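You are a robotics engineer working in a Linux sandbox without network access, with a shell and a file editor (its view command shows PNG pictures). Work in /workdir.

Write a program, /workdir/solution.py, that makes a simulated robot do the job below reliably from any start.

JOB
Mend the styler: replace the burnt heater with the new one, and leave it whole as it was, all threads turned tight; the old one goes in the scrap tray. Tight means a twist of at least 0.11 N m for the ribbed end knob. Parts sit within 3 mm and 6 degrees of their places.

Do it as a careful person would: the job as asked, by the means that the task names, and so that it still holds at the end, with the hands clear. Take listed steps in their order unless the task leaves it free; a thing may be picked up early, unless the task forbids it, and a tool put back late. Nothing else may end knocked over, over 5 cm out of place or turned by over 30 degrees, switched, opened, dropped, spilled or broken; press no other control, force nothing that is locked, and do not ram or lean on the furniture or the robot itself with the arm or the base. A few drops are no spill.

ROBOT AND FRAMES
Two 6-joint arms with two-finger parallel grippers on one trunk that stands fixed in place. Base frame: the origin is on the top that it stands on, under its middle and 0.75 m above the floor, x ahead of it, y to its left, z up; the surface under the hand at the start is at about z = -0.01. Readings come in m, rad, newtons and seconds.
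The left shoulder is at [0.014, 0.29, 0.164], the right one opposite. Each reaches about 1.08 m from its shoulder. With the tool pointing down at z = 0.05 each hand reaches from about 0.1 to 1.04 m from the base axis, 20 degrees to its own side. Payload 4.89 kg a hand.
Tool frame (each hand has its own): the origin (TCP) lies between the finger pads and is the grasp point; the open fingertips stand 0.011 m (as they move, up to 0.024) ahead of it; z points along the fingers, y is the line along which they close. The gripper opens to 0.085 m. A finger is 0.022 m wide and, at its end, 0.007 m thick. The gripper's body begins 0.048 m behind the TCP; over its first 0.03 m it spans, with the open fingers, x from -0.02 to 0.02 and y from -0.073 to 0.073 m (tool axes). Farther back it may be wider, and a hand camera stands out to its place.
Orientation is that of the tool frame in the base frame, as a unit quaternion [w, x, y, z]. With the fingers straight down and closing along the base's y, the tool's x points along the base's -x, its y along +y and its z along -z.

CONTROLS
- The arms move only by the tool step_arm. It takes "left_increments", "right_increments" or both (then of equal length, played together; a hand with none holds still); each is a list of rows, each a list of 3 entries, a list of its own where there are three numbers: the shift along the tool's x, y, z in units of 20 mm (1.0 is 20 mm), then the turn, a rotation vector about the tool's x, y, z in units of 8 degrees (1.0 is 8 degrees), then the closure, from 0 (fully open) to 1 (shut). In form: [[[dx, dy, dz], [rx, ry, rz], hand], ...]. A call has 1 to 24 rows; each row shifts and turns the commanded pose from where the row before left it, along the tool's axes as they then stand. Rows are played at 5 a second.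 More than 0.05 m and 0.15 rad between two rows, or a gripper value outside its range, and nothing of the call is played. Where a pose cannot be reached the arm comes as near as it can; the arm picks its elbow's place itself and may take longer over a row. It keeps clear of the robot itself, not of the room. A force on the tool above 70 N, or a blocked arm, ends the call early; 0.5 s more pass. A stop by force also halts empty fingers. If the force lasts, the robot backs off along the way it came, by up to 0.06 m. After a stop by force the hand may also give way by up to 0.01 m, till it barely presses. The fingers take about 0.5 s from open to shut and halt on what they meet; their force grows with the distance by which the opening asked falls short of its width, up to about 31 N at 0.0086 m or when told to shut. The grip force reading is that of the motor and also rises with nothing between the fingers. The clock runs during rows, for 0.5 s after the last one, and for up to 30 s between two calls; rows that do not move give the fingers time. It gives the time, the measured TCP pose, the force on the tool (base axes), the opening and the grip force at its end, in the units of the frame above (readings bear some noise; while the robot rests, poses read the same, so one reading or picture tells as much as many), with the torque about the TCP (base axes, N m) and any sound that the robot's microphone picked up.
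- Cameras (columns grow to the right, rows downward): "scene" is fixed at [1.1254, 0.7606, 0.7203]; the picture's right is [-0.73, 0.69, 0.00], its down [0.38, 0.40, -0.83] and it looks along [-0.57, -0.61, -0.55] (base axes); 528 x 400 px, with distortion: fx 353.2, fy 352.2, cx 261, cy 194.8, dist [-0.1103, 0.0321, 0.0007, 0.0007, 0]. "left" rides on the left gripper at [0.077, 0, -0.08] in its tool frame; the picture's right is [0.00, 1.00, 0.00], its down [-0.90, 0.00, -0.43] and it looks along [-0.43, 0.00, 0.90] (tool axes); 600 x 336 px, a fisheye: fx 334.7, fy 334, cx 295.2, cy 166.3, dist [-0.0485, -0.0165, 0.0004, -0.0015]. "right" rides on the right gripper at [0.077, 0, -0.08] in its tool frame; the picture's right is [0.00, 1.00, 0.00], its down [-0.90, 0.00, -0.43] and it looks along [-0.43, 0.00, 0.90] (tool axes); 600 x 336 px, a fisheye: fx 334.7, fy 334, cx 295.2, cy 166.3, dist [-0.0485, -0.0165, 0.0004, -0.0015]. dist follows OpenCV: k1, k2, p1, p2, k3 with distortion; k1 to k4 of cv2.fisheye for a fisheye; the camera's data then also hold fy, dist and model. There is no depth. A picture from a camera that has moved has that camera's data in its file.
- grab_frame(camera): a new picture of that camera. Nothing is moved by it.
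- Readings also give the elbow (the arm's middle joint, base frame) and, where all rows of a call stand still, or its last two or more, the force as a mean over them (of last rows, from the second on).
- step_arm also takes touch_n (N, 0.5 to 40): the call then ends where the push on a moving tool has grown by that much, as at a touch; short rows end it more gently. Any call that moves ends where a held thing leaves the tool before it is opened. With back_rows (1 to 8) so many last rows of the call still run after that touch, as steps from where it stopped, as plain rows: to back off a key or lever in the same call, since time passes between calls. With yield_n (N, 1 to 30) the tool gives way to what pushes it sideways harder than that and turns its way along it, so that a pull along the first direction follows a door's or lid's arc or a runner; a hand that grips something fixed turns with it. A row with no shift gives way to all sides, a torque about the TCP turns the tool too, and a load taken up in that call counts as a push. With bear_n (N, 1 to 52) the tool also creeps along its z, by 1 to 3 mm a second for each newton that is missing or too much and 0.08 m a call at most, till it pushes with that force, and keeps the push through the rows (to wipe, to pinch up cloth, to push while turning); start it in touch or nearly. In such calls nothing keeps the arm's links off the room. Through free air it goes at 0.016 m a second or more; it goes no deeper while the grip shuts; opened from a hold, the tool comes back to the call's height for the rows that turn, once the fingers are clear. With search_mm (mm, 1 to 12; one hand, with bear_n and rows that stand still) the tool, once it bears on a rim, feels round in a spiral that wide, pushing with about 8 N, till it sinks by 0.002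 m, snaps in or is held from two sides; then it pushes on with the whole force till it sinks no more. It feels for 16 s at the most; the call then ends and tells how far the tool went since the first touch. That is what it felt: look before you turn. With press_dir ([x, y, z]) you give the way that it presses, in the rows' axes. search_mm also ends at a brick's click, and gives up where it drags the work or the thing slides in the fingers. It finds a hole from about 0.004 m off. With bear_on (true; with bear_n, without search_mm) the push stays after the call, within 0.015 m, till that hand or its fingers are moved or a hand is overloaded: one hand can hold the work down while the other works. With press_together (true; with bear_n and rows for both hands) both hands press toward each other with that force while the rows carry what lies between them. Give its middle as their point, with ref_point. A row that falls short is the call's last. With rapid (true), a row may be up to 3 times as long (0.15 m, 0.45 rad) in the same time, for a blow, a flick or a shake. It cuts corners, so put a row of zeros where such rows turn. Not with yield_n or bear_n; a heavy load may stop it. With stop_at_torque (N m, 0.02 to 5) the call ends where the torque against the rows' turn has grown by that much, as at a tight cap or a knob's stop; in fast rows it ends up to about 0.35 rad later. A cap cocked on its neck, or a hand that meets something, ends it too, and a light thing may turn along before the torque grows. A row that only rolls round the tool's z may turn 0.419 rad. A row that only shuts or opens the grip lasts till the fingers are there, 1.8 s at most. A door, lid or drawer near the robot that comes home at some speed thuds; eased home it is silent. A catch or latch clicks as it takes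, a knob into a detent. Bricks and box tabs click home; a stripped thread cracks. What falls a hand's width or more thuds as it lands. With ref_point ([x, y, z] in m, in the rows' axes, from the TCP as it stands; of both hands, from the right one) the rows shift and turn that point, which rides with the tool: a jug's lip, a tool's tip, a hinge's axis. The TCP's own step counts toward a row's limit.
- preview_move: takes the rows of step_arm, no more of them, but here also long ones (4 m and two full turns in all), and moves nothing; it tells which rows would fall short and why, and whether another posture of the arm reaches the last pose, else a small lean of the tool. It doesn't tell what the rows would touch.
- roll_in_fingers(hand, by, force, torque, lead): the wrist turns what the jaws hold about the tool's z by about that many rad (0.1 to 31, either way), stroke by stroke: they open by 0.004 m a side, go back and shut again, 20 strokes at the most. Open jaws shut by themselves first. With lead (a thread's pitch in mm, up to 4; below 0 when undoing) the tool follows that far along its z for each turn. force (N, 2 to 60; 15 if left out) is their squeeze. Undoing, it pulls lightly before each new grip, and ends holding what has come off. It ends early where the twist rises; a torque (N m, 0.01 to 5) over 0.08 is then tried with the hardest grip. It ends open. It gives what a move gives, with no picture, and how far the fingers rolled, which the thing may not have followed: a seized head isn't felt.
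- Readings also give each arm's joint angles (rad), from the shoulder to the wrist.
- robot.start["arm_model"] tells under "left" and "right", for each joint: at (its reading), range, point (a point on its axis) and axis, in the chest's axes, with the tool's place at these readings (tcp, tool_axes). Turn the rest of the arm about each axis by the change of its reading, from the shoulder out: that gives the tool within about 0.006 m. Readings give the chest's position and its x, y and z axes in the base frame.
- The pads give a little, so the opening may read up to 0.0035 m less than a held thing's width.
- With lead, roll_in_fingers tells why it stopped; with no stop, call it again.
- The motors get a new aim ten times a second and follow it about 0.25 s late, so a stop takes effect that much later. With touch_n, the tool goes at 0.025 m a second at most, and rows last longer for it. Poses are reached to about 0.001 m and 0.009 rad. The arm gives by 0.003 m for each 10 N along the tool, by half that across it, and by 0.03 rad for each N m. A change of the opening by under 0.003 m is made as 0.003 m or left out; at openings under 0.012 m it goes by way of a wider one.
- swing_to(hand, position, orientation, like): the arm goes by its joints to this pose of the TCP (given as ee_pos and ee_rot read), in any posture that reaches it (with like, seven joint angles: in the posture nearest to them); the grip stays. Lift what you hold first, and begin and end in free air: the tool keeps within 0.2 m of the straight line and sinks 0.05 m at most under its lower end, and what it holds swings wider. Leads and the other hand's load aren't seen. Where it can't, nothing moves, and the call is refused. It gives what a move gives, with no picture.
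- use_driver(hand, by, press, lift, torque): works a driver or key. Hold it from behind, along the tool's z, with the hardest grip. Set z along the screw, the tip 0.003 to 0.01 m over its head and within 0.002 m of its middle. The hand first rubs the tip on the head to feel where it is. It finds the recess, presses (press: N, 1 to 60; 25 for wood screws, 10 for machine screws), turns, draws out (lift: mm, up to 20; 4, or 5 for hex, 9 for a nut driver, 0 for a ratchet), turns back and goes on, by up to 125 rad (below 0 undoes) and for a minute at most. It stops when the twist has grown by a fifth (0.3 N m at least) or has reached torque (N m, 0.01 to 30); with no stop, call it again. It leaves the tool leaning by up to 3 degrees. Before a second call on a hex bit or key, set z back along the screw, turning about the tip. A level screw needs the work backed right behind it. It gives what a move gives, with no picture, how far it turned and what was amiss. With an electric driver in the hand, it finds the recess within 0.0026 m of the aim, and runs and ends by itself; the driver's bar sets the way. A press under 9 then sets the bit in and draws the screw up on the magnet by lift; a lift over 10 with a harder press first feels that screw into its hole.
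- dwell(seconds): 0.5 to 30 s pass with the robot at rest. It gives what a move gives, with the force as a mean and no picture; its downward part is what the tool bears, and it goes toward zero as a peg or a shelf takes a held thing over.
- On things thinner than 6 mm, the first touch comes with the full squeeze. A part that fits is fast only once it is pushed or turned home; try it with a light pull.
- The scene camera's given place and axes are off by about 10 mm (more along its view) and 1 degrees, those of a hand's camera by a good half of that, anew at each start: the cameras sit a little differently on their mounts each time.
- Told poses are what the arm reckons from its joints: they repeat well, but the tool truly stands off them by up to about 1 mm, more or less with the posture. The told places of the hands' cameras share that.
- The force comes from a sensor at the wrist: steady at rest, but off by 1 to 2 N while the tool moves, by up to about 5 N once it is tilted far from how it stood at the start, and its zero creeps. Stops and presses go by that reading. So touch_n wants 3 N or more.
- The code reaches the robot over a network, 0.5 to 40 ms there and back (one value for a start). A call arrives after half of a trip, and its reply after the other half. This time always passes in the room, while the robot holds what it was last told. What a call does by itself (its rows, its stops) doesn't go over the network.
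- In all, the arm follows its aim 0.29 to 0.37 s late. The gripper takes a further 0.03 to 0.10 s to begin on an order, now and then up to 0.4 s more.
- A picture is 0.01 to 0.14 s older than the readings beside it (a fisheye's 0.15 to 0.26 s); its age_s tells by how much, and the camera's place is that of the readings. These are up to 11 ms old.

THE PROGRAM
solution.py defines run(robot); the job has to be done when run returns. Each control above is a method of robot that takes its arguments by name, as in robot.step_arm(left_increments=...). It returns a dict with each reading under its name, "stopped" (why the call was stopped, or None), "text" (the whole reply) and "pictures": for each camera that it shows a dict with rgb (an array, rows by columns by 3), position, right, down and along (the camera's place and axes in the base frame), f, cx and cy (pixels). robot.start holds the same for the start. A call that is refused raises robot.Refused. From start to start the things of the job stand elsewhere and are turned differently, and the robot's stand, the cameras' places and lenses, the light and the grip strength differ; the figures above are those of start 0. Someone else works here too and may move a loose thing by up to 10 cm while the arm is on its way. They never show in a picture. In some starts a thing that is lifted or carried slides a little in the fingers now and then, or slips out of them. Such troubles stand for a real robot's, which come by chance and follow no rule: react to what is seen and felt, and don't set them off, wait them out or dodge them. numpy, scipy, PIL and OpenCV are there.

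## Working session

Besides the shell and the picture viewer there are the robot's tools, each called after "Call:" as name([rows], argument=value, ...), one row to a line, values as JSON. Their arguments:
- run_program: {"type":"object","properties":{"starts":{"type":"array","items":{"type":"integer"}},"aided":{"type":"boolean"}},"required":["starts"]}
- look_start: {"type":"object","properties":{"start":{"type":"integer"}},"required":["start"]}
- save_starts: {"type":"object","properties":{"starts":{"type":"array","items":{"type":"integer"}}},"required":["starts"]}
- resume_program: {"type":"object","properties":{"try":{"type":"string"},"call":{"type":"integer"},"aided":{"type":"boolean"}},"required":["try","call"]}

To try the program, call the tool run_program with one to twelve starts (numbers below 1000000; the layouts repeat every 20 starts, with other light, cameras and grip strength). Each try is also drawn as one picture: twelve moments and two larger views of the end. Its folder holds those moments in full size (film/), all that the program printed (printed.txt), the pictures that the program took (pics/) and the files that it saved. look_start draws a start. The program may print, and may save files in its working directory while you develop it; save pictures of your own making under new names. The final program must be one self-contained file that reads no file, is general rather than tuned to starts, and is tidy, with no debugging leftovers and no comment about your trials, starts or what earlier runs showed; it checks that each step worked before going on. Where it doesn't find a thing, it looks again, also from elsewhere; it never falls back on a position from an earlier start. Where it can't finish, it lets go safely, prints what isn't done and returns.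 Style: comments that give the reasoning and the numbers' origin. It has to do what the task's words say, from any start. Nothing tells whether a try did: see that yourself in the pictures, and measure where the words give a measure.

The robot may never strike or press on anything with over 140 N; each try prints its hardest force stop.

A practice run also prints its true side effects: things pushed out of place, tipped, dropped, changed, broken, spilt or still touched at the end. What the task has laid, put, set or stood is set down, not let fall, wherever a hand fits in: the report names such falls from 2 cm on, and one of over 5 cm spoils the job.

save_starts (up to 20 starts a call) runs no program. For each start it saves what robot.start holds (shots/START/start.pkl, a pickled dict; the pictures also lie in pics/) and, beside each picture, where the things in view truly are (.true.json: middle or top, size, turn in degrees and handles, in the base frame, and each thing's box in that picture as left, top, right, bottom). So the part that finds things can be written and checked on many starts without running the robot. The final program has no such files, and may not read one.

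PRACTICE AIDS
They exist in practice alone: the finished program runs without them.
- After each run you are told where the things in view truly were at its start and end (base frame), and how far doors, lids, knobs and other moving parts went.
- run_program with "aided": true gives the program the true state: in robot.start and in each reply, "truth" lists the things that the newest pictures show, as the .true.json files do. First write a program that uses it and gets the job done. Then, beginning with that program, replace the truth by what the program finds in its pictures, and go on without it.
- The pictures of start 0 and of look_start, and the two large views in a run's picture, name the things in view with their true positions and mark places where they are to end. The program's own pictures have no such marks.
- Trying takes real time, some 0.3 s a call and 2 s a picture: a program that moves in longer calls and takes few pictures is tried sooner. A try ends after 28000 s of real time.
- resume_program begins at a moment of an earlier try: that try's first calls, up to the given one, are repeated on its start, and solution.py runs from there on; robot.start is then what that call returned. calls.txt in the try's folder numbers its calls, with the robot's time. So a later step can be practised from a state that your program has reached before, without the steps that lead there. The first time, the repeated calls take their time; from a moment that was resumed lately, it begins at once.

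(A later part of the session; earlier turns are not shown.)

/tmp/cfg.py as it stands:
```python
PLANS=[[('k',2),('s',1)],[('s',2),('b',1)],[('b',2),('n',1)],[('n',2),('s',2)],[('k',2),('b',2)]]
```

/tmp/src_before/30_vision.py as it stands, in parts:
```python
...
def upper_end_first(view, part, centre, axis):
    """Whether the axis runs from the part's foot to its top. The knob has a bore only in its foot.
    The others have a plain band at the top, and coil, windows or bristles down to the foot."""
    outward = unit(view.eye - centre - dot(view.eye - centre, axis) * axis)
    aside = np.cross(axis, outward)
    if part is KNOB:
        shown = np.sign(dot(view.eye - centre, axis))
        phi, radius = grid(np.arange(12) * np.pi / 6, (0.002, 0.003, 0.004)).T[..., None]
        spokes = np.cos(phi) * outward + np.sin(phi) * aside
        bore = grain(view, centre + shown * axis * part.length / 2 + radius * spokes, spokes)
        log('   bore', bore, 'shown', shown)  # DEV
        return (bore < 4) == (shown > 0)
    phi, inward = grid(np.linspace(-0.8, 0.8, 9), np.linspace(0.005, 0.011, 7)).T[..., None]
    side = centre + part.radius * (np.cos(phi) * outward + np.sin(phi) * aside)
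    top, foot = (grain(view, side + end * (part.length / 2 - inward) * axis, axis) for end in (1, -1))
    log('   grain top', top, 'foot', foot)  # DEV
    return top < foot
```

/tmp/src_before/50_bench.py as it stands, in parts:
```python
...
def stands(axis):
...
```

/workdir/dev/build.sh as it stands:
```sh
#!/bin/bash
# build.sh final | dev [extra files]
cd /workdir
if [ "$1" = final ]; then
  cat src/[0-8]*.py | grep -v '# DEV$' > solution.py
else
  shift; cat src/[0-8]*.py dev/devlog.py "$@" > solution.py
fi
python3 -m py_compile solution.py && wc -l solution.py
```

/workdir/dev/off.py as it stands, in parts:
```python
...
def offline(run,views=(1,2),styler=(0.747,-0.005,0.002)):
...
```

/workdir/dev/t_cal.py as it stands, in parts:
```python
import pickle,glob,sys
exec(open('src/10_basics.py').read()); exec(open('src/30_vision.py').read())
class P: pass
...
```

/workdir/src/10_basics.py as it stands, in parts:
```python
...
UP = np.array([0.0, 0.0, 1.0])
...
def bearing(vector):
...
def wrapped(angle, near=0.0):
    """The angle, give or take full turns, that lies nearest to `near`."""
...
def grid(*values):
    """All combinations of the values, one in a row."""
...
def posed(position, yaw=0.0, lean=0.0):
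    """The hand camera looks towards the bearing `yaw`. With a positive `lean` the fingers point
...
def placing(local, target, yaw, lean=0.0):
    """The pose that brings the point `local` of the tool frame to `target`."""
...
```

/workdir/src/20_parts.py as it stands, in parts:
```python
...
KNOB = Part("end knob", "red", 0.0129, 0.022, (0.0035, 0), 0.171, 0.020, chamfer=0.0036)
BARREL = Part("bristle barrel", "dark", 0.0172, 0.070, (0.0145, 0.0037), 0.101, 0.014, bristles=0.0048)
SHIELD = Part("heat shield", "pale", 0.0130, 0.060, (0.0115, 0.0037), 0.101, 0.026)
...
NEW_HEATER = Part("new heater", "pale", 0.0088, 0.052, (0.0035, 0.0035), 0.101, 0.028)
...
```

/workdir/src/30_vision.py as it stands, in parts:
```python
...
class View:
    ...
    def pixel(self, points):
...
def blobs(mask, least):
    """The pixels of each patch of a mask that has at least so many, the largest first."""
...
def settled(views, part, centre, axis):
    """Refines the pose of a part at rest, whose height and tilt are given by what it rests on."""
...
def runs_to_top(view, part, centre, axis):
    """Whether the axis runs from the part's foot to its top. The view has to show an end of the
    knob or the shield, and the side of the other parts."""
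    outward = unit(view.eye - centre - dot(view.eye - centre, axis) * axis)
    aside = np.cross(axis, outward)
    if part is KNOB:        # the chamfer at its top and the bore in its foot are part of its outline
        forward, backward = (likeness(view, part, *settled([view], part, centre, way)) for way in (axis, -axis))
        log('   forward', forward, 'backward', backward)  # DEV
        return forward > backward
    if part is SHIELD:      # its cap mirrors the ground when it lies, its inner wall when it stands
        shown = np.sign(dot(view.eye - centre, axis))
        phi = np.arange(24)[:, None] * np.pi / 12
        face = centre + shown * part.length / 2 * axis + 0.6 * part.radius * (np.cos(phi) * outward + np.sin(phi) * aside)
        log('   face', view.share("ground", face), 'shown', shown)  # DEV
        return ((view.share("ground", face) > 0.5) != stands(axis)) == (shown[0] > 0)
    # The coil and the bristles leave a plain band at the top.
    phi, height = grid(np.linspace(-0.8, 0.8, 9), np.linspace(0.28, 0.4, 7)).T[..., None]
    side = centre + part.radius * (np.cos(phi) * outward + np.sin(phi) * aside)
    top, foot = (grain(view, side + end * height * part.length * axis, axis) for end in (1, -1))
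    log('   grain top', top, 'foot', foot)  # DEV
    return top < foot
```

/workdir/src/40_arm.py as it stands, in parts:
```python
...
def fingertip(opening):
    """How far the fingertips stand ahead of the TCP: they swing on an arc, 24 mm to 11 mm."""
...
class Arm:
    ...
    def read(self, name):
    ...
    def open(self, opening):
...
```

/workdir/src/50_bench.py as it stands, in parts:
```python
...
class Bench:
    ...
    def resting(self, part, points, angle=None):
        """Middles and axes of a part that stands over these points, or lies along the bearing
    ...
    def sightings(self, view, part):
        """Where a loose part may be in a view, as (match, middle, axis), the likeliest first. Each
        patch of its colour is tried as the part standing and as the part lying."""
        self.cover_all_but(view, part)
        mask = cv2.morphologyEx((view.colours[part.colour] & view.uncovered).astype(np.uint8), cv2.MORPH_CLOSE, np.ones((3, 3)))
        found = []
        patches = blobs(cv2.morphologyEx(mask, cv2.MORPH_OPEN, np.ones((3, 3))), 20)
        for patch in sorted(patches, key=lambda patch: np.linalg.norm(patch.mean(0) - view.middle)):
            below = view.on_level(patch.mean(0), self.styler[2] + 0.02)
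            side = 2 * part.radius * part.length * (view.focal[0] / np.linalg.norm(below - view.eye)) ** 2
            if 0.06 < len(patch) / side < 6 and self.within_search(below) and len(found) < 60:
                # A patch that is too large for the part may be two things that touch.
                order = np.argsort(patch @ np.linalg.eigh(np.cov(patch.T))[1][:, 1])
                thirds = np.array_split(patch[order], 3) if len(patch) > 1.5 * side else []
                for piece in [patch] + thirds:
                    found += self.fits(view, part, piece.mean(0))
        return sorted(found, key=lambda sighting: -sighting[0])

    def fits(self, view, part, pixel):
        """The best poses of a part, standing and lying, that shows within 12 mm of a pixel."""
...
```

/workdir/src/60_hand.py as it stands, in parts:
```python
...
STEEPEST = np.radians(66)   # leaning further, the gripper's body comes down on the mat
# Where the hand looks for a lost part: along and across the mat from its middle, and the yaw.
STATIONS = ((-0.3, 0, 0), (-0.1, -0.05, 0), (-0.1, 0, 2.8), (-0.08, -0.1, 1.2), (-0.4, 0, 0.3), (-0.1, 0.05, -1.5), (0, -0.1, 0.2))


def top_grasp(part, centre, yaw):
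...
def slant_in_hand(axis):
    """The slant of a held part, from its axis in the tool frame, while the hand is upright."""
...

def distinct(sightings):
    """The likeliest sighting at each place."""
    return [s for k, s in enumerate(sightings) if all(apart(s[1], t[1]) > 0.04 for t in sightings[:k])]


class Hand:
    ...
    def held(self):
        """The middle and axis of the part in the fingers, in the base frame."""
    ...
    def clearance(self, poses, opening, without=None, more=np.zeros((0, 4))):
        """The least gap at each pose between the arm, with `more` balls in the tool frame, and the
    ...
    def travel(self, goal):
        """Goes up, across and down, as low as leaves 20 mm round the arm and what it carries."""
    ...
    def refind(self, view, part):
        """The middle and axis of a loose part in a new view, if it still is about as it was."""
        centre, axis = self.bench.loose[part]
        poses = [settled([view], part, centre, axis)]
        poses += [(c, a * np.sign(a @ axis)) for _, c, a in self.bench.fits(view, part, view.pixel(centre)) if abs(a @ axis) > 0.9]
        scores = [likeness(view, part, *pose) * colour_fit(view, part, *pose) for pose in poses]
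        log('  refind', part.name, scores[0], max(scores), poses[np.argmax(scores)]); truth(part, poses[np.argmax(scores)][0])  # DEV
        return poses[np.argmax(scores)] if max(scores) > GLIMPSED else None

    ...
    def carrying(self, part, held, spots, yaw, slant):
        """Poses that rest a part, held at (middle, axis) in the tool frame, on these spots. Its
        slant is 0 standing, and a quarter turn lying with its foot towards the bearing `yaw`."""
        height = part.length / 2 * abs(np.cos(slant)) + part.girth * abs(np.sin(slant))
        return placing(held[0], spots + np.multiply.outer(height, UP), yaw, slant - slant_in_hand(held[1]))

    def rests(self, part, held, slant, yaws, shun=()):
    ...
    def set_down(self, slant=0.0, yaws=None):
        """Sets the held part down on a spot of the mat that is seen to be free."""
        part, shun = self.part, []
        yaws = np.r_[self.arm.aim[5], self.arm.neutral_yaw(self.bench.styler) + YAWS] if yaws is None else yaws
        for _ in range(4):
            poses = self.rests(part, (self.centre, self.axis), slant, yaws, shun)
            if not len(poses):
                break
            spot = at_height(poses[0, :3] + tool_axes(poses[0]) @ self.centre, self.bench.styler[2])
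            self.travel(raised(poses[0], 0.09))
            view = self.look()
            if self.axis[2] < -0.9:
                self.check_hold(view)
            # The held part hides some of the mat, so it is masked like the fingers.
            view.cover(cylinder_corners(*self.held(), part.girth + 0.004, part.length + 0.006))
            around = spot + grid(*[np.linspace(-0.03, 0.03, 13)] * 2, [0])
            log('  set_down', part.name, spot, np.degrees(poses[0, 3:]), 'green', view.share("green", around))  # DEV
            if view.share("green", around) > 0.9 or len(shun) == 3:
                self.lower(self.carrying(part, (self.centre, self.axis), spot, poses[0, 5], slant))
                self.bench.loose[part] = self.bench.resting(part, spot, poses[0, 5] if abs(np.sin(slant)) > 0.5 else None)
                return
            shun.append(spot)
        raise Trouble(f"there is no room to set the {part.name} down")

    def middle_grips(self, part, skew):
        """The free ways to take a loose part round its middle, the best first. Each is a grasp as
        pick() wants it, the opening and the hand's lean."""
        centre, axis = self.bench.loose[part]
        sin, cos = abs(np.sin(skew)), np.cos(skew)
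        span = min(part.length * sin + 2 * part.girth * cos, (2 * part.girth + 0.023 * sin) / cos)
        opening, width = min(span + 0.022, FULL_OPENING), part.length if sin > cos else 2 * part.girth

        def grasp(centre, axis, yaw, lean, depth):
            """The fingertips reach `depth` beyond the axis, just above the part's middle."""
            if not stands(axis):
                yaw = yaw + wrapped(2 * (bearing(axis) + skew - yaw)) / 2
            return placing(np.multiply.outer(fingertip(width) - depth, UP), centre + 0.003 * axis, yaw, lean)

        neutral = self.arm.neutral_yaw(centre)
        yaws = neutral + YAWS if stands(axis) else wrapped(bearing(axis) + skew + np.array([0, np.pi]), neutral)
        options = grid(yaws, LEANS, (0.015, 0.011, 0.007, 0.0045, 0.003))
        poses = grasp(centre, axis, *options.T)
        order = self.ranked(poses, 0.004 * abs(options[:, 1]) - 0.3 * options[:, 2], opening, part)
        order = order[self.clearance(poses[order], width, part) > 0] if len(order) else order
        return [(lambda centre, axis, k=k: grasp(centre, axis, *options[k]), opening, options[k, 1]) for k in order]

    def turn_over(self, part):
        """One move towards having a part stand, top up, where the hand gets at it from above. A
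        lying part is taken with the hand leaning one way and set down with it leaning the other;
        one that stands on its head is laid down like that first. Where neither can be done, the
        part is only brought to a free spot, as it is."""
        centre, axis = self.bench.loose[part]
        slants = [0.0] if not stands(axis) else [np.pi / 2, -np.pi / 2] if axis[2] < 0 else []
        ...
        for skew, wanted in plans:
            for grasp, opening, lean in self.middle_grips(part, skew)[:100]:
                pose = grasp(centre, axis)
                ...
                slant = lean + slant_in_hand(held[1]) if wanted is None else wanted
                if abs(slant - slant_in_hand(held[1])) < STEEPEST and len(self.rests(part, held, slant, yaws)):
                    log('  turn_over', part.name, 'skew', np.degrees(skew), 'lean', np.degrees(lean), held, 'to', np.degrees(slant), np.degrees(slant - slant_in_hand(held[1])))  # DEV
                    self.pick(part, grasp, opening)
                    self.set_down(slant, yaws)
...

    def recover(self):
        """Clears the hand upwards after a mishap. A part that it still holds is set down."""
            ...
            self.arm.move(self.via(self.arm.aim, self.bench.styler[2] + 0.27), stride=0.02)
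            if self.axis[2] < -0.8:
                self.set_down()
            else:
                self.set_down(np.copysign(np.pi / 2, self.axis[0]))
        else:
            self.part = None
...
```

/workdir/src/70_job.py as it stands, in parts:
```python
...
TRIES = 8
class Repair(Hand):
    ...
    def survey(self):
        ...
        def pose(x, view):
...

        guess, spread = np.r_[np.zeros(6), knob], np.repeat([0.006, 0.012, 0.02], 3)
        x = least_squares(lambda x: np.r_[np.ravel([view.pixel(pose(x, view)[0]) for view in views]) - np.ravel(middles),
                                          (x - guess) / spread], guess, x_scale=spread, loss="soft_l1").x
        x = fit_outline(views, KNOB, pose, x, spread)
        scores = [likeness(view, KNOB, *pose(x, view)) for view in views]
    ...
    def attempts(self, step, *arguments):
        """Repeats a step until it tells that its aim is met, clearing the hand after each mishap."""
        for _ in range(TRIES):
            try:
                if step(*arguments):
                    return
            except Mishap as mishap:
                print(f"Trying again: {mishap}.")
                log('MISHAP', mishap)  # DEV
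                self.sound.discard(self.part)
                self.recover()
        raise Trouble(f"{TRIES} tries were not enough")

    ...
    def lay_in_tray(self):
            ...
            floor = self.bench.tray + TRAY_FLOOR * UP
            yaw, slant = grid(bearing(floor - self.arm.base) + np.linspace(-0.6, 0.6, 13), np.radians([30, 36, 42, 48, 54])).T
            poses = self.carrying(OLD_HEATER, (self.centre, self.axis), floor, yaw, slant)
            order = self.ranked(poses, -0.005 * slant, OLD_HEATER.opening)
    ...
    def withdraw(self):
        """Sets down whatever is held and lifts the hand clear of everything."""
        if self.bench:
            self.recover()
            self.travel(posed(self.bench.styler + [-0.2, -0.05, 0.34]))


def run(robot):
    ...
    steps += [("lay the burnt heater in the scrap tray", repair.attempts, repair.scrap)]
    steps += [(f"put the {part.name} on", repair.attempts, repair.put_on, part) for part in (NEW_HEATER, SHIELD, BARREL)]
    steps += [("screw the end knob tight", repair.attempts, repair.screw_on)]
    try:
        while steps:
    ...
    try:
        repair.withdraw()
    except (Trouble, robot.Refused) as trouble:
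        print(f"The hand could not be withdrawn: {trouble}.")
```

Call:
run_program(starts=[100,102,104,106,108,109,111,113], aided=true)

```text
start 100: the program ran to its end; ended at 273 s after 179 calls; force stops 0; side effects: hb shield is still touched; picture: runs/016_start100/film.png
truly, at the start (base frame, m): new heater middle [0.646, -0.012, 0.028], turned -33.0 degrees; bristle barrel middle [0.747, -0.005, 0.138], turned 180.0 degrees; ribbed end knob middle [0.747, -0.005, 0.184], turned 180.0 degrees; scrap tray top [0.972, 0.0, 0.006], turned 180.0 degrees; styler leaflet middle [0.726, -0.331, 0.123], turned 178.0 degrees; styler handle middle [0.747, -0.005, 0.096], turned 180.0 degrees
truly, at the end (base frame, m): new heater middle [0.646, -0.012, 0.028], turned -33.0 degrees; heat shield middle [0.536, 0.031, 0.266], turned -176.0 degrees; bristle barrel middle [0.679, -0.129, 0.037], turned -176.0 degrees; ribbed end knob middle [0.557, -0.09, 0.013], turned 119.0 degrees; burnt heater middle [0.957, -0.009, 0.015], turned -59.0 degrees; scrap tray top [0.972, 0.0, 0.006], turned 180.0 degrees; styler handle middle [0.747, -0.005, 0.096], turned -177.0 degrees; green work board middle [0.747, -0.06, 0.019], turned 180.0 degrees; styler leaflet middle [0.726, -0.331, 0.123], turned 178.0 degrees
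flip heat shield 2
Trying again: there is no free way for the arm.
Giving up: there is no room to set the heat shield down. Not done: lay the burnt heater in the scrap tray; put the new heater on; put the heat shield on; put the bristle barrel on; screw the end knob tight.
The hand could not be withdrawn: there is no room to set the heat shield down.

start 102: the program ran to its end; ended at 344 s after 221 calls; force stops 0; side effects: hb shield is still touched; picture: runs/016_start102/film.png
truly, at the start (base frame, m): new heater middle [0.579, 0.031, 0.028], turned -146.0 degrees; bristle barrel middle [0.747, -0.005, 0.138], turned 180.0 degrees; ribbed end knob middle [0.747, -0.005, 0.184], turned 180.0 degrees; scrap tray top [0.972, 0.0, 0.006], turned 180.0 degrees; styler leaflet middle [0.808, -0.339, 0.123], turned -176.0 degrees
truly, at the end (base frame, m): new heater middle [0.599, 0.009, 0.028], turned -150.0 degrees; heat shield middle [0.518, -0.072, 0.267], turned -180.0 degrees; bristle barrel middle [0.757, -0.152, 0.037], turned -172.0 degrees; ribbed end knob middle [0.638, -0.111, 0.013], turned 114.0 degrees; burnt heater middle [0.957, -0.016, 0.015], turned -52.0 degrees; scrap tray top [0.972, 0.0, 0.006], turned 180.0 degrees; styler handle middle [0.747, -0.005, 0.096], turned -177.0 degrees; green work board middle [0.747, -0.06, 0.019], turned 180.0 degrees; styler leaflet middle [0.808, -0.339, 0.123], turned -176.0 degrees
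flip new heater 2
flip heat shield 2
Trying again: there is no free way for the arm.
Giving up: there is no room to set the heat shield down. Not done: lay the burnt heater in the scrap tray; put the new heater on; put the heat shield on; put the bristle barrel on; screw the end knob tight.
The hand could not be withdrawn: there is no room to set the heat shield down.

start 104: the program ran to its end; ended at 256 s after 179 calls; force stops 0; side effects: hb tip is still touched; picture: runs/016_start104/film.png
truly, at the start (base frame, m): new heater middle [0.541, -0.153, 0.028], turned -32.0 degrees; bristle barrel middle [0.747, -0.105, 0.138], turned 180.0 degrees; ribbed end knob middle [0.747, -0.105, 0.184], turned 180.0 degrees; scrap tray top [0.972, -0.1, 0.006], turned 180.0 degrees; styler leaflet middle [0.728, -0.465, 0.123], turned -176.0 degrees; styler handle middle [0.747, -0.105, 0.096], turned 180.0 degrees; green work board middle [0.747, -0.16, 0.019], turned 180.0 degrees
truly, at the end (base frame, m): new heater middle [0.541, -0.153, 0.028], turned -32.0 degrees; heat shield middle [0.557, -0.271, 0.032], turned -177.0 degrees; bristle barrel middle [0.676, -0.23, 0.037], turned -176.0 degrees; ribbed end knob middle [0.619, -0.05, 0.259], turned 130.0 degrees; burnt heater middle [0.961, -0.121, 0.015], turned -40.0 degrees; scrap tray top [0.972, -0.1, 0.006], turned 180.0 degrees; styler handle middle [0.747, -0.105, 0.096], turned -177.0 degrees; green work board middle [0.747, -0.16, 0.019], turned 180.0 degrees; scrap tray middle [0.972, -0.1, 0.015], turned 180.0 degrees
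flip end knob 2
Trying again: there is no free way for the arm.
Giving up: there is no room to set the end knob down. Not done: lay the burnt heater in the scrap tray; put the new heater on; put the heat shield on; put the bristle barrel on; screw the end knob tight.
The hand could not be withdrawn: there is no room to set the end knob down.

start 106: the program ran to its end; ended at 276 s after 183 calls; force stops 0; side effects: hb tip is still touched; picture: runs/016_start106/film.png
truly, at the start (base frame, m): new heater middle [0.771, -0.084, 0.028], turned -149.0 degrees; bristle barrel middle [0.747, -0.005, 0.138], turned 180.0 degrees; ribbed end knob middle [0.747, -0.005, 0.184], turned 180.0 degrees; scrap tray top [0.972, 0.0, 0.006], turned 180.0 degrees
truly, at the end (base frame, m): new heater middle [0.771, -0.084, 0.028], turned -149.0 degrees; heat shield middle [0.519, -0.009, 0.032], turned -176.0 degrees; bristle barrel middle [0.618, 0.053, 0.037], turned -176.0 degrees; ribbed end knob middle [0.618, -0.068, 0.259], turned 121.0 degrees; burnt heater middle [0.965, -0.005, 0.015], turned -61.0 degrees; scrap tray top [0.972, 0.0, 0.006], turned 180.0 degrees; styler handle middle [0.747, -0.005, 0.096], turned -177.0 degrees; green work board middle [0.747, -0.06, 0.019], turned 180.0 degrees; styler leaflet middle [0.711, -0.335, 0.123], turned -177.0 degrees; scrap tray middle [0.972, 0.0, 0.015], turned 180.0 degrees
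flip end knob 2
Trying again: there is no free way for the arm.
Giving up: there is no room to set the end knob down. Not done: lay the burnt heater in the scrap tray; put the new heater on; put the heat shield on; put the bristle barrel on; screw the end knob tight.
The hand could not be withdrawn: there is no room to set the end knob down.

start 108: the program ran to its end; ended at 247 s after 159 calls; force stops 0; side effects: hb heater is still touched; picture: runs/016_start108/film.png
truly, at the start (base frame, m): new heater middle [0.547, 0.007, 0.028], turned 2.0 degrees; bristle barrel middle [0.747, -0.005, 0.138], turned 180.0 degrees; ribbed end knob middle [0.747, -0.005, 0.184], turned 180.0 degrees; scrap tray top [0.972, 0.0, 0.006], turned 180.0 degrees
truly, at the end (base frame, m): new heater middle [0.547, 0.007, 0.266], turned 3.0 degrees; heat shield middle [0.52, -0.109, 0.032], turned -176.0 degrees; bristle barrel middle [0.76, -0.15, 0.037], turned -176.0 degrees; ribbed end knob middle [0.639, -0.109, 0.013], turned 118.0 degrees; burnt heater middle [0.961, -0.013, 0.015], turned -46.0 degrees; scrap tray top [0.972, 0.0, 0.006], turned 180.0 degrees; styler handle middle [0.747, -0.005, 0.096], turned -176.0 degrees; green work board middle [0.747, -0.06, 0.019], turned 180.0 degrees; styler leaflet middle [0.697, -0.369, 0.123], turned -173.0 degrees
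flip new heater 2
Trying again: there is no free way for the arm.
Giving up: there is no room to set the new heater down. Not done: lay the burnt heater in the scrap tray; put the new heater on; put the heat shield on; put the bristle barrel on; screw the end knob tight.
The hand could not be withdrawn: there is no room to set the new heater down.

start 109: the program ran to its end; ended at 244 s after 161 calls; force stops 0; side effects: hb heater is still touched; picture: runs/016_start109/film.png
truly, at the start (base frame, m): new heater middle [0.646, -0.07, 0.028], turned -100.0 degrees; bristle barrel middle [0.747, -0.005, 0.138], turned 180.0 degrees; ribbed end knob middle [0.747, -0.005, 0.184], turned 180.0 degrees; scrap tray top [0.972, 0.0, 0.006], turned 180.0 degrees; styler handle middle [0.747, -0.005, 0.096], turned 180.0 degrees; green work board middle [0.747, -0.06, 0.019], turned 180.0 degrees
truly, at the end (base frame, m): new heater middle [0.645, -0.07, 0.266], turned -88.0 degrees; heat shield middle [0.537, -0.028, 0.032], turned -176.0 degrees; bristle barrel middle [0.757, -0.148, 0.037], turned -172.0 degrees; ribbed end knob middle [0.618, 0.052, 0.013], turned 116.0 degrees; burnt heater middle [0.96, -0.014, 0.015], turned -37.0 degrees; scrap tray top [0.972, 0.0, 0.006], turned 180.0 degrees; styler handle middle [0.747, -0.005, 0.096], turned -176.0 degrees; green work board middle [0.747, -0.06, 0.019], turned 180.0 degrees; styler leaflet middle [0.869, -0.35, 0.123], turned -178.0 degrees; scrap tray middle [0.972, 0.0, 0.015], turned 180.0 degrees
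flip new heater 2
Trying again: there is no free way for the arm.
Giving up: there is no room to set the new heater down. Not done: lay the burnt heater in the scrap tray; put the new heater on; put the heat shield on; put the bristle barrel on; screw the end knob tight.
The hand could not be withdrawn: there is no room to set the new heater down.

start 111: the program ran to its end; ended at 323 s after 220 calls; force stops 0; side effects: hb shield is still touched; picture: runs/016_start111/film.png
truly, at the start (base frame, m): new heater middle [0.639, 0.018, 0.028], turned 52.0 degrees; heat shield middle [0.747, -0.005, 0.133], turned 180.0 degrees; bristle barrel middle [0.747, -0.005, 0.138], turned 180.0 degrees; ribbed end knob middle [0.747, -0.005, 0.184], turned 180.0 degrees; scrap tray top [0.972, 0.0, 0.006], turned 180.0 degrees; styler leaflet middle [0.769, -0.37, 0.123], turned 175.0 degrees; styler handle middle [0.747, -0.005, 0.096], turned 180.0 degrees
truly, at the end (base frame, m): new heater middle [0.62, 0.049, 0.028], turned 52.0 degrees; heat shield middle [0.54, -0.032, 0.267], turned 179.0 degrees; bristle barrel middle [0.759, -0.152, 0.037], turned -176.0 degrees; ribbed end knob middle [0.638, -0.112, 0.013], turned 120.0 degrees; styler handle middle [0.747, -0.005, 0.096], turned -178.0 degrees; green work board middle [0.747, -0.06, 0.019], turned 180.0 degrees; styler leaflet middle [0.769, -0.37, 0.123], turned 175.0 degrees
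flip new heater 2
flip heat shield 2
Trying again: there is no free way for the arm.
Giving up: there is no room to set the heat shield down. Not done: lay the burnt heater in the scrap tray; put the new heater on; put the heat shield on; put the bristle barrel on; screw the end knob tight.
The hand could not be withdrawn: there is no room to set the heat shield down.

start 113: the program ran to its end; ended at 274 s after 179 calls; force stops 0; side effects: hb tip is still touched; picture: runs/016_start113/film.png
truly, at the start (base frame, m): new heater middle [0.696, -0.092, 0.028], turned -81.0 degrees; bristle barrel middle [0.747, -0.005, 0.138], turned -180.0 degrees; ribbed end knob middle [0.747, -0.005, 0.184], turned -180.0 degrees; scrap tray top [0.972, 0.0, 0.006], turned -180.0 degrees; styler leaflet middle [0.764, -0.361, 0.123], turned -171.0 degrees
truly, at the end (base frame, m): new heater middle [0.696, -0.092, 0.028], turned -81.0 degrees; heat shield middle [0.577, -0.13, 0.032], turned -176.0 degrees; bristle barrel middle [0.797, -0.151, 0.037], turned -172.0 degrees; ribbed end knob middle [0.6, -0.013, 0.26], turned 111.0 degrees; burnt heater middle [0.956, -0.013, 0.015], turned -54.0 degrees; scrap tray top [0.972, 0.0, 0.006], turned 180.0 degrees; styler handle middle [0.747, -0.005, 0.096], turned -177.0 degrees; green work board middle [0.747, -0.06, 0.019], turned 180.0 degrees; styler leaflet middle [0.764, -0.361, 0.123], turned -171.0 degrees
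flip end knob 2
Trying again: there is no free way for the arm.
Giving up: there is no room to set the end knob down. Not done: lay the burnt heater in the scrap tray; put the new heater on; put the heat shield on; put the bristle barrel on; screw the end knob tight.
The hand could not be withdrawn: there is no room to set the end knob down.
```

```bash
cd /workdir && for k in 100 104 108 102; do echo "== $k"; awk '/^FLIP /{f=1} f' runs/016_start$k/log.txt | grep -v '^   pic\|TRUE' | tail -12 | cut -c1-230; done
```

```text
== 100
  orient heat shield (array([0.5358, 0.0308, 0.0318]), array([0.0001, 0.0001, 1.    ]))
  turn_over heat shield skew 0.0 lean 0.0 (array([0.    , 0.    , 0.0055]), array([-0.0001, -0.    ,  1.    ])) to -179.9949 0.0
   play r 4 {} at [ 0.537   0.0315  0.0927 -0.0034  0.005  -1.9478] miss [ 1.1976  0.7065  0.3596 -3.3728  4.9631 -0.2535] F [-0.1 -0.3  0.5] T [ 0.05 -0.02  0.  ] w 0.0483 t 261.1 
  refind heat shield 0.7533 0.7552 (array([0.5364, 0.0309, 0.0317]), array([-0.0001, -0.0002, -1.    ]))
   play r 1 {} at [ 0.5368  0.0314  0.0925 -0.0034  0.005  -1.9462] miss [ 0.4418  0.4997  0.1596 -3.375   4.9575  1.4   ] F [-0.2  0.2  0.8] T [-0.01 -0.03 -0.01] w 0.0483 t 263.7 
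   play r 12 {'touch_n': 3.5} at [ 0.5366  0.0308  0.0373 -0.0034  0.005  -1.9478] miss [ 0.2418 -0.1003  0.0203 -3.3728  4.9631 -0.2535] F [-0.1  0.   0.2] T [-0.01 -0.01  0.  ] w 0.0483 t 266.7 
   play r 1 {} at [ 0.5366  0.0308  0.0372 -0.0034  0.005  -1.9478] miss [ 0.2418 -0.1003 -0.0797 -3.3728  4.9631 -0.2535] F [ 0.1 -0.1  0.2] T [ 0.01  0.02 -0.01] w 0.0259 t 268.0 
   play r 3 {} at [ 0.5362  0.0306  0.0775 -0.0034  0.005  -1.9478] miss [-0.1582 -0.3003  0.2203 -3.3728  4.9631 -0.2535] F [ 0.2 -0.2 -0.1] T [ 0.03  0.05 -0.02] w 0.0259 t 269.3 
MISHAP there is no free way for the arm
   play r 10 {} at [ 0.5369  0.0313  0.272  -0.0034  0.005  -1.9478] miss [ 0.5418  0.3997  0.0652 -3.3728  4.9631 -0.2535] F [-0.4 -0.7 -0.7] T [ 0.11 -0.05 -0.01] w 0.0259 t 272.1 
   play r 1 {} at [ 0.5369  0.0313  0.2718 -0.0034  0.005  -1.9478] miss [ 0.5418  0.3997 -0.1348 -3.3728  4.9631 -0.2535] F [-0.5 -0.3 -0.9] T [ 0.04 -0.08 -0.01] w 0.0259 t 273.1 
END real 448.5012
== 104
  orient end knob (array([ 0.619 , -0.0494,  0.0136]), array([-0., -0.,  1.]))
  turn_over end knob skew 0.0 lean 0.0 (array([ 0.    , -0.    ,  0.0135]), array([-0.,  0.,  1.])) to -179.999 0.0
   play r 3 {} at [ 0.6189 -0.0497  0.0819 -0.001  -0.0044  0.4846] miss [-0.0643 -0.2743 -0.2094 -0.9816 -4.3621  0.2067] F [-0.1 -0.4  0.3] T [ 0.05 -0.03  0.03] w 0.0475 t 244.6 
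  refind end knob 0.6779 0.6779 (array([ 0.618 , -0.0501,  0.0134]), array([ 0.,  0., -1.]))
   play r 1 {} at [ 0.618  -0.0504  0.0819 -0.0005 -0.0063  0.4846] miss [ 0.0384 -0.3499 -0.2094 -0.5018 -6.3032  0.2067] F [-0.2 -0.2  0.3] T [ 0.01 -0.05  0.04] w 0.0475 t 247.1 
   play r 12 {'touch_n': 3.5} at [ 0.6182 -0.0504  0.0269 -0.001  -0.0044  0.4846] miss [ 0.2384 -0.3499 -0.0703 -0.9816 -4.3621  0.2067] F [-0.2 -0.4  0.8] T [ 0.05 -0.04  0.04] w 0.0475 t 250.2 
   play r 1 {} at [ 0.6182 -0.0504  0.0267 -0.001  -0.0044  0.4846] miss [ 0.2384 -0.3499 -0.2703 -0.9816 -4.3621  0.2067] F [ 0.  -0.7  0.7] T [0.09 0.   0.04] w 0.0252 t 251.2 
   play r 3 {} at [ 0.6179 -0.0505  0.0665 -0.001  -0.0044  0.4846] miss [-0.0616 -0.4499 -0.4703 -0.9816 -4.3621  0.2067] F [-0.3 -0.3  0. ] T [ 0.04 -0.04  0.01] w 0.0252 t 252.4 
MISHAP there is no free way for the arm
   play r 11 {} at [ 0.6171 -0.0506  0.272  -0.001  -0.0044  0.4846] miss [-0.8616 -0.5499 -0.6656 -0.9816 -4.3621  0.2067] F [-0.1 -0.2  0.2] T [ 0.03 -0.03  0.03] w 0.0252 t 255.4 
   play r 1 {} at [ 0.6171 -0.0505  0.2724 -0.001  -0.0044  0.4846] miss [-0.6    -0.4499 -0.2656 -0.9816 -4.3621  0.2067] F [-0.1 -0.4  0. ] T [ 0.04 -0.03  0.03] w 0.0252 t 256.3 
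END real 422.204
== 108
  orient new heater (array([0.5462, 0.0073, 0.0288]), array([-0., -0.,  1.]))
  turn_over new heater skew 0.0 lean 0.0 (array([-0.    , -0.    ,  0.0059]), array([0., 0., 1.])) to 179.9994 0.0
   play r 20 {} at [ 0.546   0.0063  0.0906  0.0003  0.0028 -1.7918] miss [-0.1574 -0.9808  0.8546  0.3118  2.8104 -4.1504] F [ 0.4 -0.1 -0.3] T [0.01 0.06 0.01] w 0.04 t 235.2 
  refind new heater 0.8938 0.8938 (array([0.5464, 0.0078, 0.0289]), array([-0.    , -0.0002, -1.    ]))
   play r 1 {} at [ 0.5467  0.0074  0.0901  0.0019  0.0041 -1.7905] miss [ 0.3224 -0.401   0.1     1.8718  4.064  -2.9002] F [ 0.4 -0.3 -0.1] T [0.03 0.06 0.01] w 0.04 t 237.8 
   play r 12 {'touch_n': 3.5} at [ 0.5465  0.0074  0.0349  0.0019  0.0041 -1.7905] miss [ 0.1224 -0.401   0.1232  1.8718  4.064  -2.9002] F [ 0.5 -0.3  0.1] T [0.03 0.07 0.01] w 0.04 t 240.9 
   play r 1 {} at [ 0.5466  0.0074  0.0351  0.0019  0.0041 -1.7905] miss [ 0.2224 -0.401   0.3232  1.8718  4.064  -2.9002] F [ 0.8 -0.4  0.4] T [-0.01  0.05  0.01] w 0.0173 t 241.9 
   play r 3 {} at [ 0.5462  0.0076  0.0753  0.0019  0.0041 -1.7905] miss [-0.1776 -0.201   0.5232  1.8718  4.064  -2.9002] F [ 0.6 -0.2 -1.1] T [ 0.02  0.1  -0.02] w 0.0173 t 243.2 
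MISHAP there is no free way for the arm
   play r 10 {} at [ 0.5473  0.0074  0.2734  0.0019  0.0041 -1.7905] miss [ 0.9224 -0.401   0.6107  1.8718  4.064  -2.9002] F [ 0.6  0.  -1.2] T [ 0.01  0.09 -0.01] w 0.0173 t 246.2 
   play r 1 {} at [ 0.5474  0.0075  0.2734  0.0019  0.0041 -1.7905] miss [ 0.7    -0.301   0.6     1.8718  4.064  -2.9002] F [ 0.5 -0.1 -1.1] T [ 0.02  0.09 -0.01] w 0.0173 t 247.2 
END real 406.4302
== 102
  orient heat shield (array([ 0.5173, -0.0716,  0.0308]), array([-0.    , -0.0001,  1.    ]))
  turn_over heat shield skew 0.0 lean 0.0 (array([-0.    ,  0.    ,  0.0055]), array([ 0.    , -0.0001,  1.    ])) to 179.9992 0.0
   play r 25 {} at [ 0.5173 -0.0711  0.0913 -0.0018  0.0022  2.911 ] miss [-0.0415  0.538  -0.0233 -1.7573  2.2176 -4.8543] F [0.  0.2 0.6] T [ 0.   -0.01  0.01] w 0.0484 t 331.5 
  refind heat shield 0.7975 0.7983 (array([ 0.5175, -0.0719,  0.0307]), array([-0.0001,  0.0001, -1.    ]))
   play r 1 {} at [ 0.5172 -0.0712  0.0913  0.     -0.      2.911 ] miss [-0.3187  0.6944 -0.0233  0.     -0.     -4.8543] F [0.2 0.2 0.6] T [-0.01  0.03  0.02] w 0.0484 t 334.3 
   play r 12 {'touch_n': 3.5} at [ 0.5166 -0.0716  0.0366  0.     -0.      2.911 ] miss [-0.9187  0.2944  0.371   0.     -0.     -4.8543] F [ 0.  -0.3  0.5] T [0.06 0.01 0.03] w 0.0484 t 337.4 
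   play r 1 {} at [ 0.5165 -0.0717  0.0366  0.     -0.      2.911 ] miss [-0.7     0.1944  0.371   0.     -0.     -4.8543] F [ 0.3 -0.2  0.9] T [0.01 0.05 0.02] w 0.0252 t 338.5 
   play r 3 {} at [ 0.5167 -0.0716  0.0759  0.     -0.      2.911 ] miss [-0.4     0.2944 -0.329   0.     -0.     -4.8543] F [-0.1  0.2  0. ] T [ 0.01 -0.02  0.  ] w 0.0252 t 339.9 
MISHAP there is no free way for the arm
   play r 10 {} at [ 0.5171 -0.0716  0.2717  0.     -0.      2.911 ] miss [ 0.      0.2944  0.8191  0.     -0.     -4.8543] F [ 0.   0.1 -0.7] T [-0.01  0.01  0.  ] w 0.0252 t 342.9 
   play r 1 {} at [ 0.517  -0.0716  0.2714  0.     -0.      2.911 ] miss [-0.1     0.2944  0.3     0.     -0.     -4.8543] F [ 0.1  0.4 -0.6] T [-0.05  0.01 -0.01] w 0.0252 t 344.0 
END real 562.4853
```

```bash
cd /workdir && python3 - <<'EOF'
p='src/60_hand.py'; s=open(p).read()
def rep(a,b):
    global s
    assert s.count(a)==1,(a,s.count(a))
    s=s.replace(a,b)
rep('''        height = part.length / 2 * abs(np.cos(slant)) + part.girth * abs(np.sin(slant))
        return placing(held[0], spots + np.multiply.outer(height, UP), yaw, slant - slant_in_hand(held[1]))
''','''        height = part.length / 2 * abs(np.cos(slant)) + part.girth * abs(np.sin(slant))
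        return placing(held[0], spots + np.multiply.outer(height, UP), yaw, lean_for(held[1], slant))
''')
rep('''def distinct(sightings):''','''def lean_for(axis, slant):
    """The hand's lean that gives such a part this slant."""
    return wrapped(slant - slant_in_hand(axis))


def distinct(sightings):''')
rep('''        order = order[self.clearance(poses[order], width, part) > 0] if len(order) else order
        return [(lambda centre, axis, k=k: grasp(centre, axis, *options[k]), opening, options[k, 1]) for k in order]
''','''        order = order[(self.clearance(poses, width, part) > 0)[order]]
        if stands(axis):    # any yaw gives the same hold, so the best one will do
            order = order[np.sort(np.unique(options[order, 1:], axis=0, return_index=True)[1])]
        return [(lambda centre, axis, k=k: grasp(centre, axis, *options[k]), opening, options[k, 1]) for k in order]
''')
rep("self.middle_grips(part, skew)[:100]:","self.middle_grips(part, skew):")
rep("if abs(slant - slant_in_hand(held[1])) < STEEPEST and","if abs(lean_for(held[1], slant)) < STEEPEST and")
rep("np.degrees(slant - slant_in_hand(held[1])))","np.degrees(lean_for(held[1], slant)))")
rep('''            if self.axis[2] < -0.8:
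                self.set_down()
            else:
                self.set_down(np.copysign(np.pi / 2, self.axis[0]))
''','''            self.set_down(np.pi / 2 * np.round(slant_in_hand(self.axis) / (np.pi / 2)))
''')
rep('''STATIONS = ((-0.3, 0, 0), (-0.1, -0.05, 0), (-0.1, 0, 2.8), (-0.08, -0.1, 1.2), (-0.4, 0, 0.3), (-0.1, 0.05, -1.5), (0, -0.1, 0.2))
''','''STATIONS = ((-0.3, 0, 0), (-0.1, -0.05, 0), (-0.1, 0, 2.8), (-0.08, -0.1, 1.2),
            (-0.4, 0, 0.3), (-0.1, 0.05, -1.5), (0, -0.1, 0.2))
''')
rep('''        poses = [settled([view], part, centre, axis)]
        poses += [(c, a * np.sign(a @ axis)) for _, c, a in self.bench.fits(view, part, view.pixel(centre)) if abs(a @ axis) > 0.9]
''','''        nearby = [fit[1:] for fit in self.bench.fits(view, part, view.pixel(centre))]
        poses = [settled([view], part, centre, axis)]
        poses += [(middle, way * np.sign(way @ axis)) for middle, way in nearby if abs(way @ axis) > 0.9]
''')
rep('''                self.bench.loose[part] = self.bench.resting(part, spot, poses[0, 5] if abs(np.sin(slant)) > 0.5 else None)
''','''                lying = abs(np.sin(slant)) > 0.5
                self.bench.loose[part] = self.bench.resting(part, spot, poses[0, 5] if lying else None)
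''')
open(p,'w').write(s)

p='src/70_job.py'; s=open(p).read()
rep('''        for _ in range(TRIES):
            try:
                if step(*arguments):
                    return
            except Mishap as mishap:
                print(f"Trying again: {mishap}.")
                log('MISHAP', mishap)  # DEV
                self.sound.discard(self.part)
                self.recover()
''','''        upset = False
        for _ in range(TRIES):
            try:
                if upset:
                    self.recover()
                upset = False
                if step(*arguments):
                    return
            except Mishap as mishap:
                print(f"Trying again: {mishap}.")
                log('MISHAP', mishap)  # DEV
                self.sound.discard(self.part)
                upset = True
''')
rep('''        if self.bench:
            self.recover()
            self.travel(posed(self.bench.styler + [-0.2, -0.05, 0.34]))
''','''        if self.bench:
            self.recover()
            self.travel(posed(self.bench.styler + [-0.2, -0.05, 0.34]))
        return True
''')
rep("        repair.withdraw()\n","        repair.attempts(repair.withdraw)\n")
rep('''    steps += [(f"put the {part.name} on", repair.attempts, repair.put_on, part) for part in (NEW_HEATER, SHIELD, BARREL)]
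''','''    steps += [(f"put the {part.name} on", repair.attempts, repair.put_on, part)
              for part in (NEW_HEATER, SHIELD, BARREL)]
''')
rep('''            yaw, slant = grid(bearing(floor - self.arm.base) + np.linspace(-0.6, 0.6, 13), np.radians([30, 36, 42, 48, 54])).T
''','''            yaws = bearing(floor - self.arm.base) + np.linspace(-0.6, 0.6, 13)
            yaw, slant = grid(yaws, np.radians([30, 36, 42, 48, 54])).T
''')
rep('''        guess, spread = np.r_[np.zeros(6), knob], np.repeat([0.006, 0.012, 0.02], 3)
        x = least_squares(lambda x: np.r_[np.ravel([view.pixel(pose(x, view)[0]) for view in views]) - np.ravel(middles),
                                          (x - guess) / spread], guess, x_scale=spread, loss="soft_l1").x
''','''        def misses(x):
            pixels = [view.pixel(pose(x, view)[0]) for view in views]
            return np.r_[np.ravel(pixels) - np.ravel(middles), (x - guess) / spread]

        guess, spread = np.r_[np.zeros(6), knob], np.repeat([0.006, 0.012, 0.02], 3)
        x = least_squares(misses, guess, x_scale=spread, loss="soft_l1").x
''')
open(p,'w').write(s)

p='src/50_bench.py'; s=open(p).read()
rep('''        mask = cv2.morphologyEx((view.colours[part.colour] & view.uncovered).astype(np.uint8), cv2.MORPH_CLOSE, np.ones((3, 3)))
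        found = []
        patches = blobs(cv2.morphologyEx(mask, cv2.MORPH_OPEN, np.ones((3, 3))), 20)
        for patch in sorted(patches, key=lambda patch: np.linalg.norm(patch.mean(0) - view.middle)):
''','''        mask = (view.colours[part.colour] & view.uncovered).astype(np.uint8)
        for operation in (cv2.MORPH_CLOSE, cv2.MORPH_OPEN):
            mask = cv2.morphologyEx(mask, operation, np.ones((3, 3)))
        found = []
        for patch in sorted(blobs(mask, 20), key=lambda patch: np.linalg.norm(patch.mean(0) - view.middle)):
''')
open(p,'w').write(s)

p='src/30_vision.py'; s=open(p).read()
rep('''        face = centre + shown * part.length / 2 * axis + 0.6 * part.radius * (np.cos(phi) * outward + np.sin(phi) * aside)
''','''        spokes = np.cos(phi) * outward + np.sin(phi) * aside
        face = centre + shown * part.length / 2 * axis + 0.6 * part.radius * spokes
''')
open(p,'w').write(s)
EOF
cat > /tmp/t2.py <<'EOF'
exec(open('/workdir/dev/off.py').read())
import time
H=offline('015_start5'); B=H.bench
base={NEW_HEATER:(np.array([0.646,-0.012,0.028]),UP),SHIELD:(np.array([0.536,0.031,0.032]),UP),BARREL:(np.array([0.678,-0.129,0.037]),UP),KNOB:(np.array([0.557,-0.09,0.013]),UP)}
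class Done(Exception): pass
def log(*a): print(*a)
def pick(*a): raise Done
H.pick=pick
for part in base:
    B.loose=dict(base); B.loose[part]=(base[part][0],-UP); t=time.time()
    try: H.turn_over(part)
    except Done: pass
    except Trouble as e: print(e)
    print(time.time()-t)
EOF
python3 /tmp/t2.py;  awk 'length>120 && !/# DEV$/ {print FILENAME": "FNR": "length}' src/*.py
```

```text
  turn_over new heater skew 0.0 lean -55.0 (array([0.002, 0.   , 0.019]), array([-0.819,  0.   ,  0.574])) to -90.0 35.000000000000014
5.63536810874939
  turn_over heat shield skew 0.0 lean 25.0 (array([-0.001, -0.   ,  0.014]), array([0.423, 0.   , 0.906])) to 90.0 -65.0
1.1089372634887695
  turn_over bristle barrel skew 0.0 lean 25.0 (array([-0.001, -0.   ,  0.004]), array([0.423, 0.   , 0.906])) to 90.0 -65.0
0.40477490425109863
  turn_over end knob skew 0.0 lean 0.0 (array([0.   , 0.   , 0.014]), array([0., 0., 1.])) to 180.0 0.0
0.8573076725006104
```

```bash
cd /workdir && python3 - <<'EOF'
p='src/60_hand.py'; s=open(p).read()
a='''            if not stands(axis):
                yaw = yaw + wrapped(2 * (bearing(axis) + skew - yaw)) / 2
            return placing(np.multiply.outer(fingertip(width) - depth, UP), centre + 0.003 * axis, yaw, lean)
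'''
b='''            if stands(axis):
                axis = UP
            else:
                yaw = yaw + wrapped(2 * (bearing(axis) + skew - yaw)) / 2
            return placing(np.multiply.outer(fingertip(width) - depth, UP), centre + 0.003 * axis, yaw, lean)
'''
assert a in s; open(p,'w').write(s.replace(a,b))
EOF
python3 /tmp/t2.py; dev/build.sh dev /tmp/cfg.py dev/flip.py
```

```text
  turn_over new heater skew 0.0 lean -55.0 (array([-0.002,  0.   ,  0.023]), array([-0.819,  0.   ,  0.574])) to -90.0 35.000000000000014
4.784743547439575
  turn_over heat shield skew 0.0 lean 25.0 (array([ 0.001, -0.   ,  0.019]), array([0.423, 0.   , 0.906])) to 90.0 -65.0
0.9287059307098389
  turn_over bristle barrel skew 0.0 lean 25.0 (array([0.001, 0.   , 0.009]), array([0.423, 0.   , 0.906])) to 90.0 -65.0
0.3710505962371826
  turn_over end knob skew 0.0 lean 25.0 (array([0.001, 0.   , 0.019]), array([ 0.423, -0.   ,  0.906])) to 90.0 -65.0
0.3625044822692871
1473 solution.py
```

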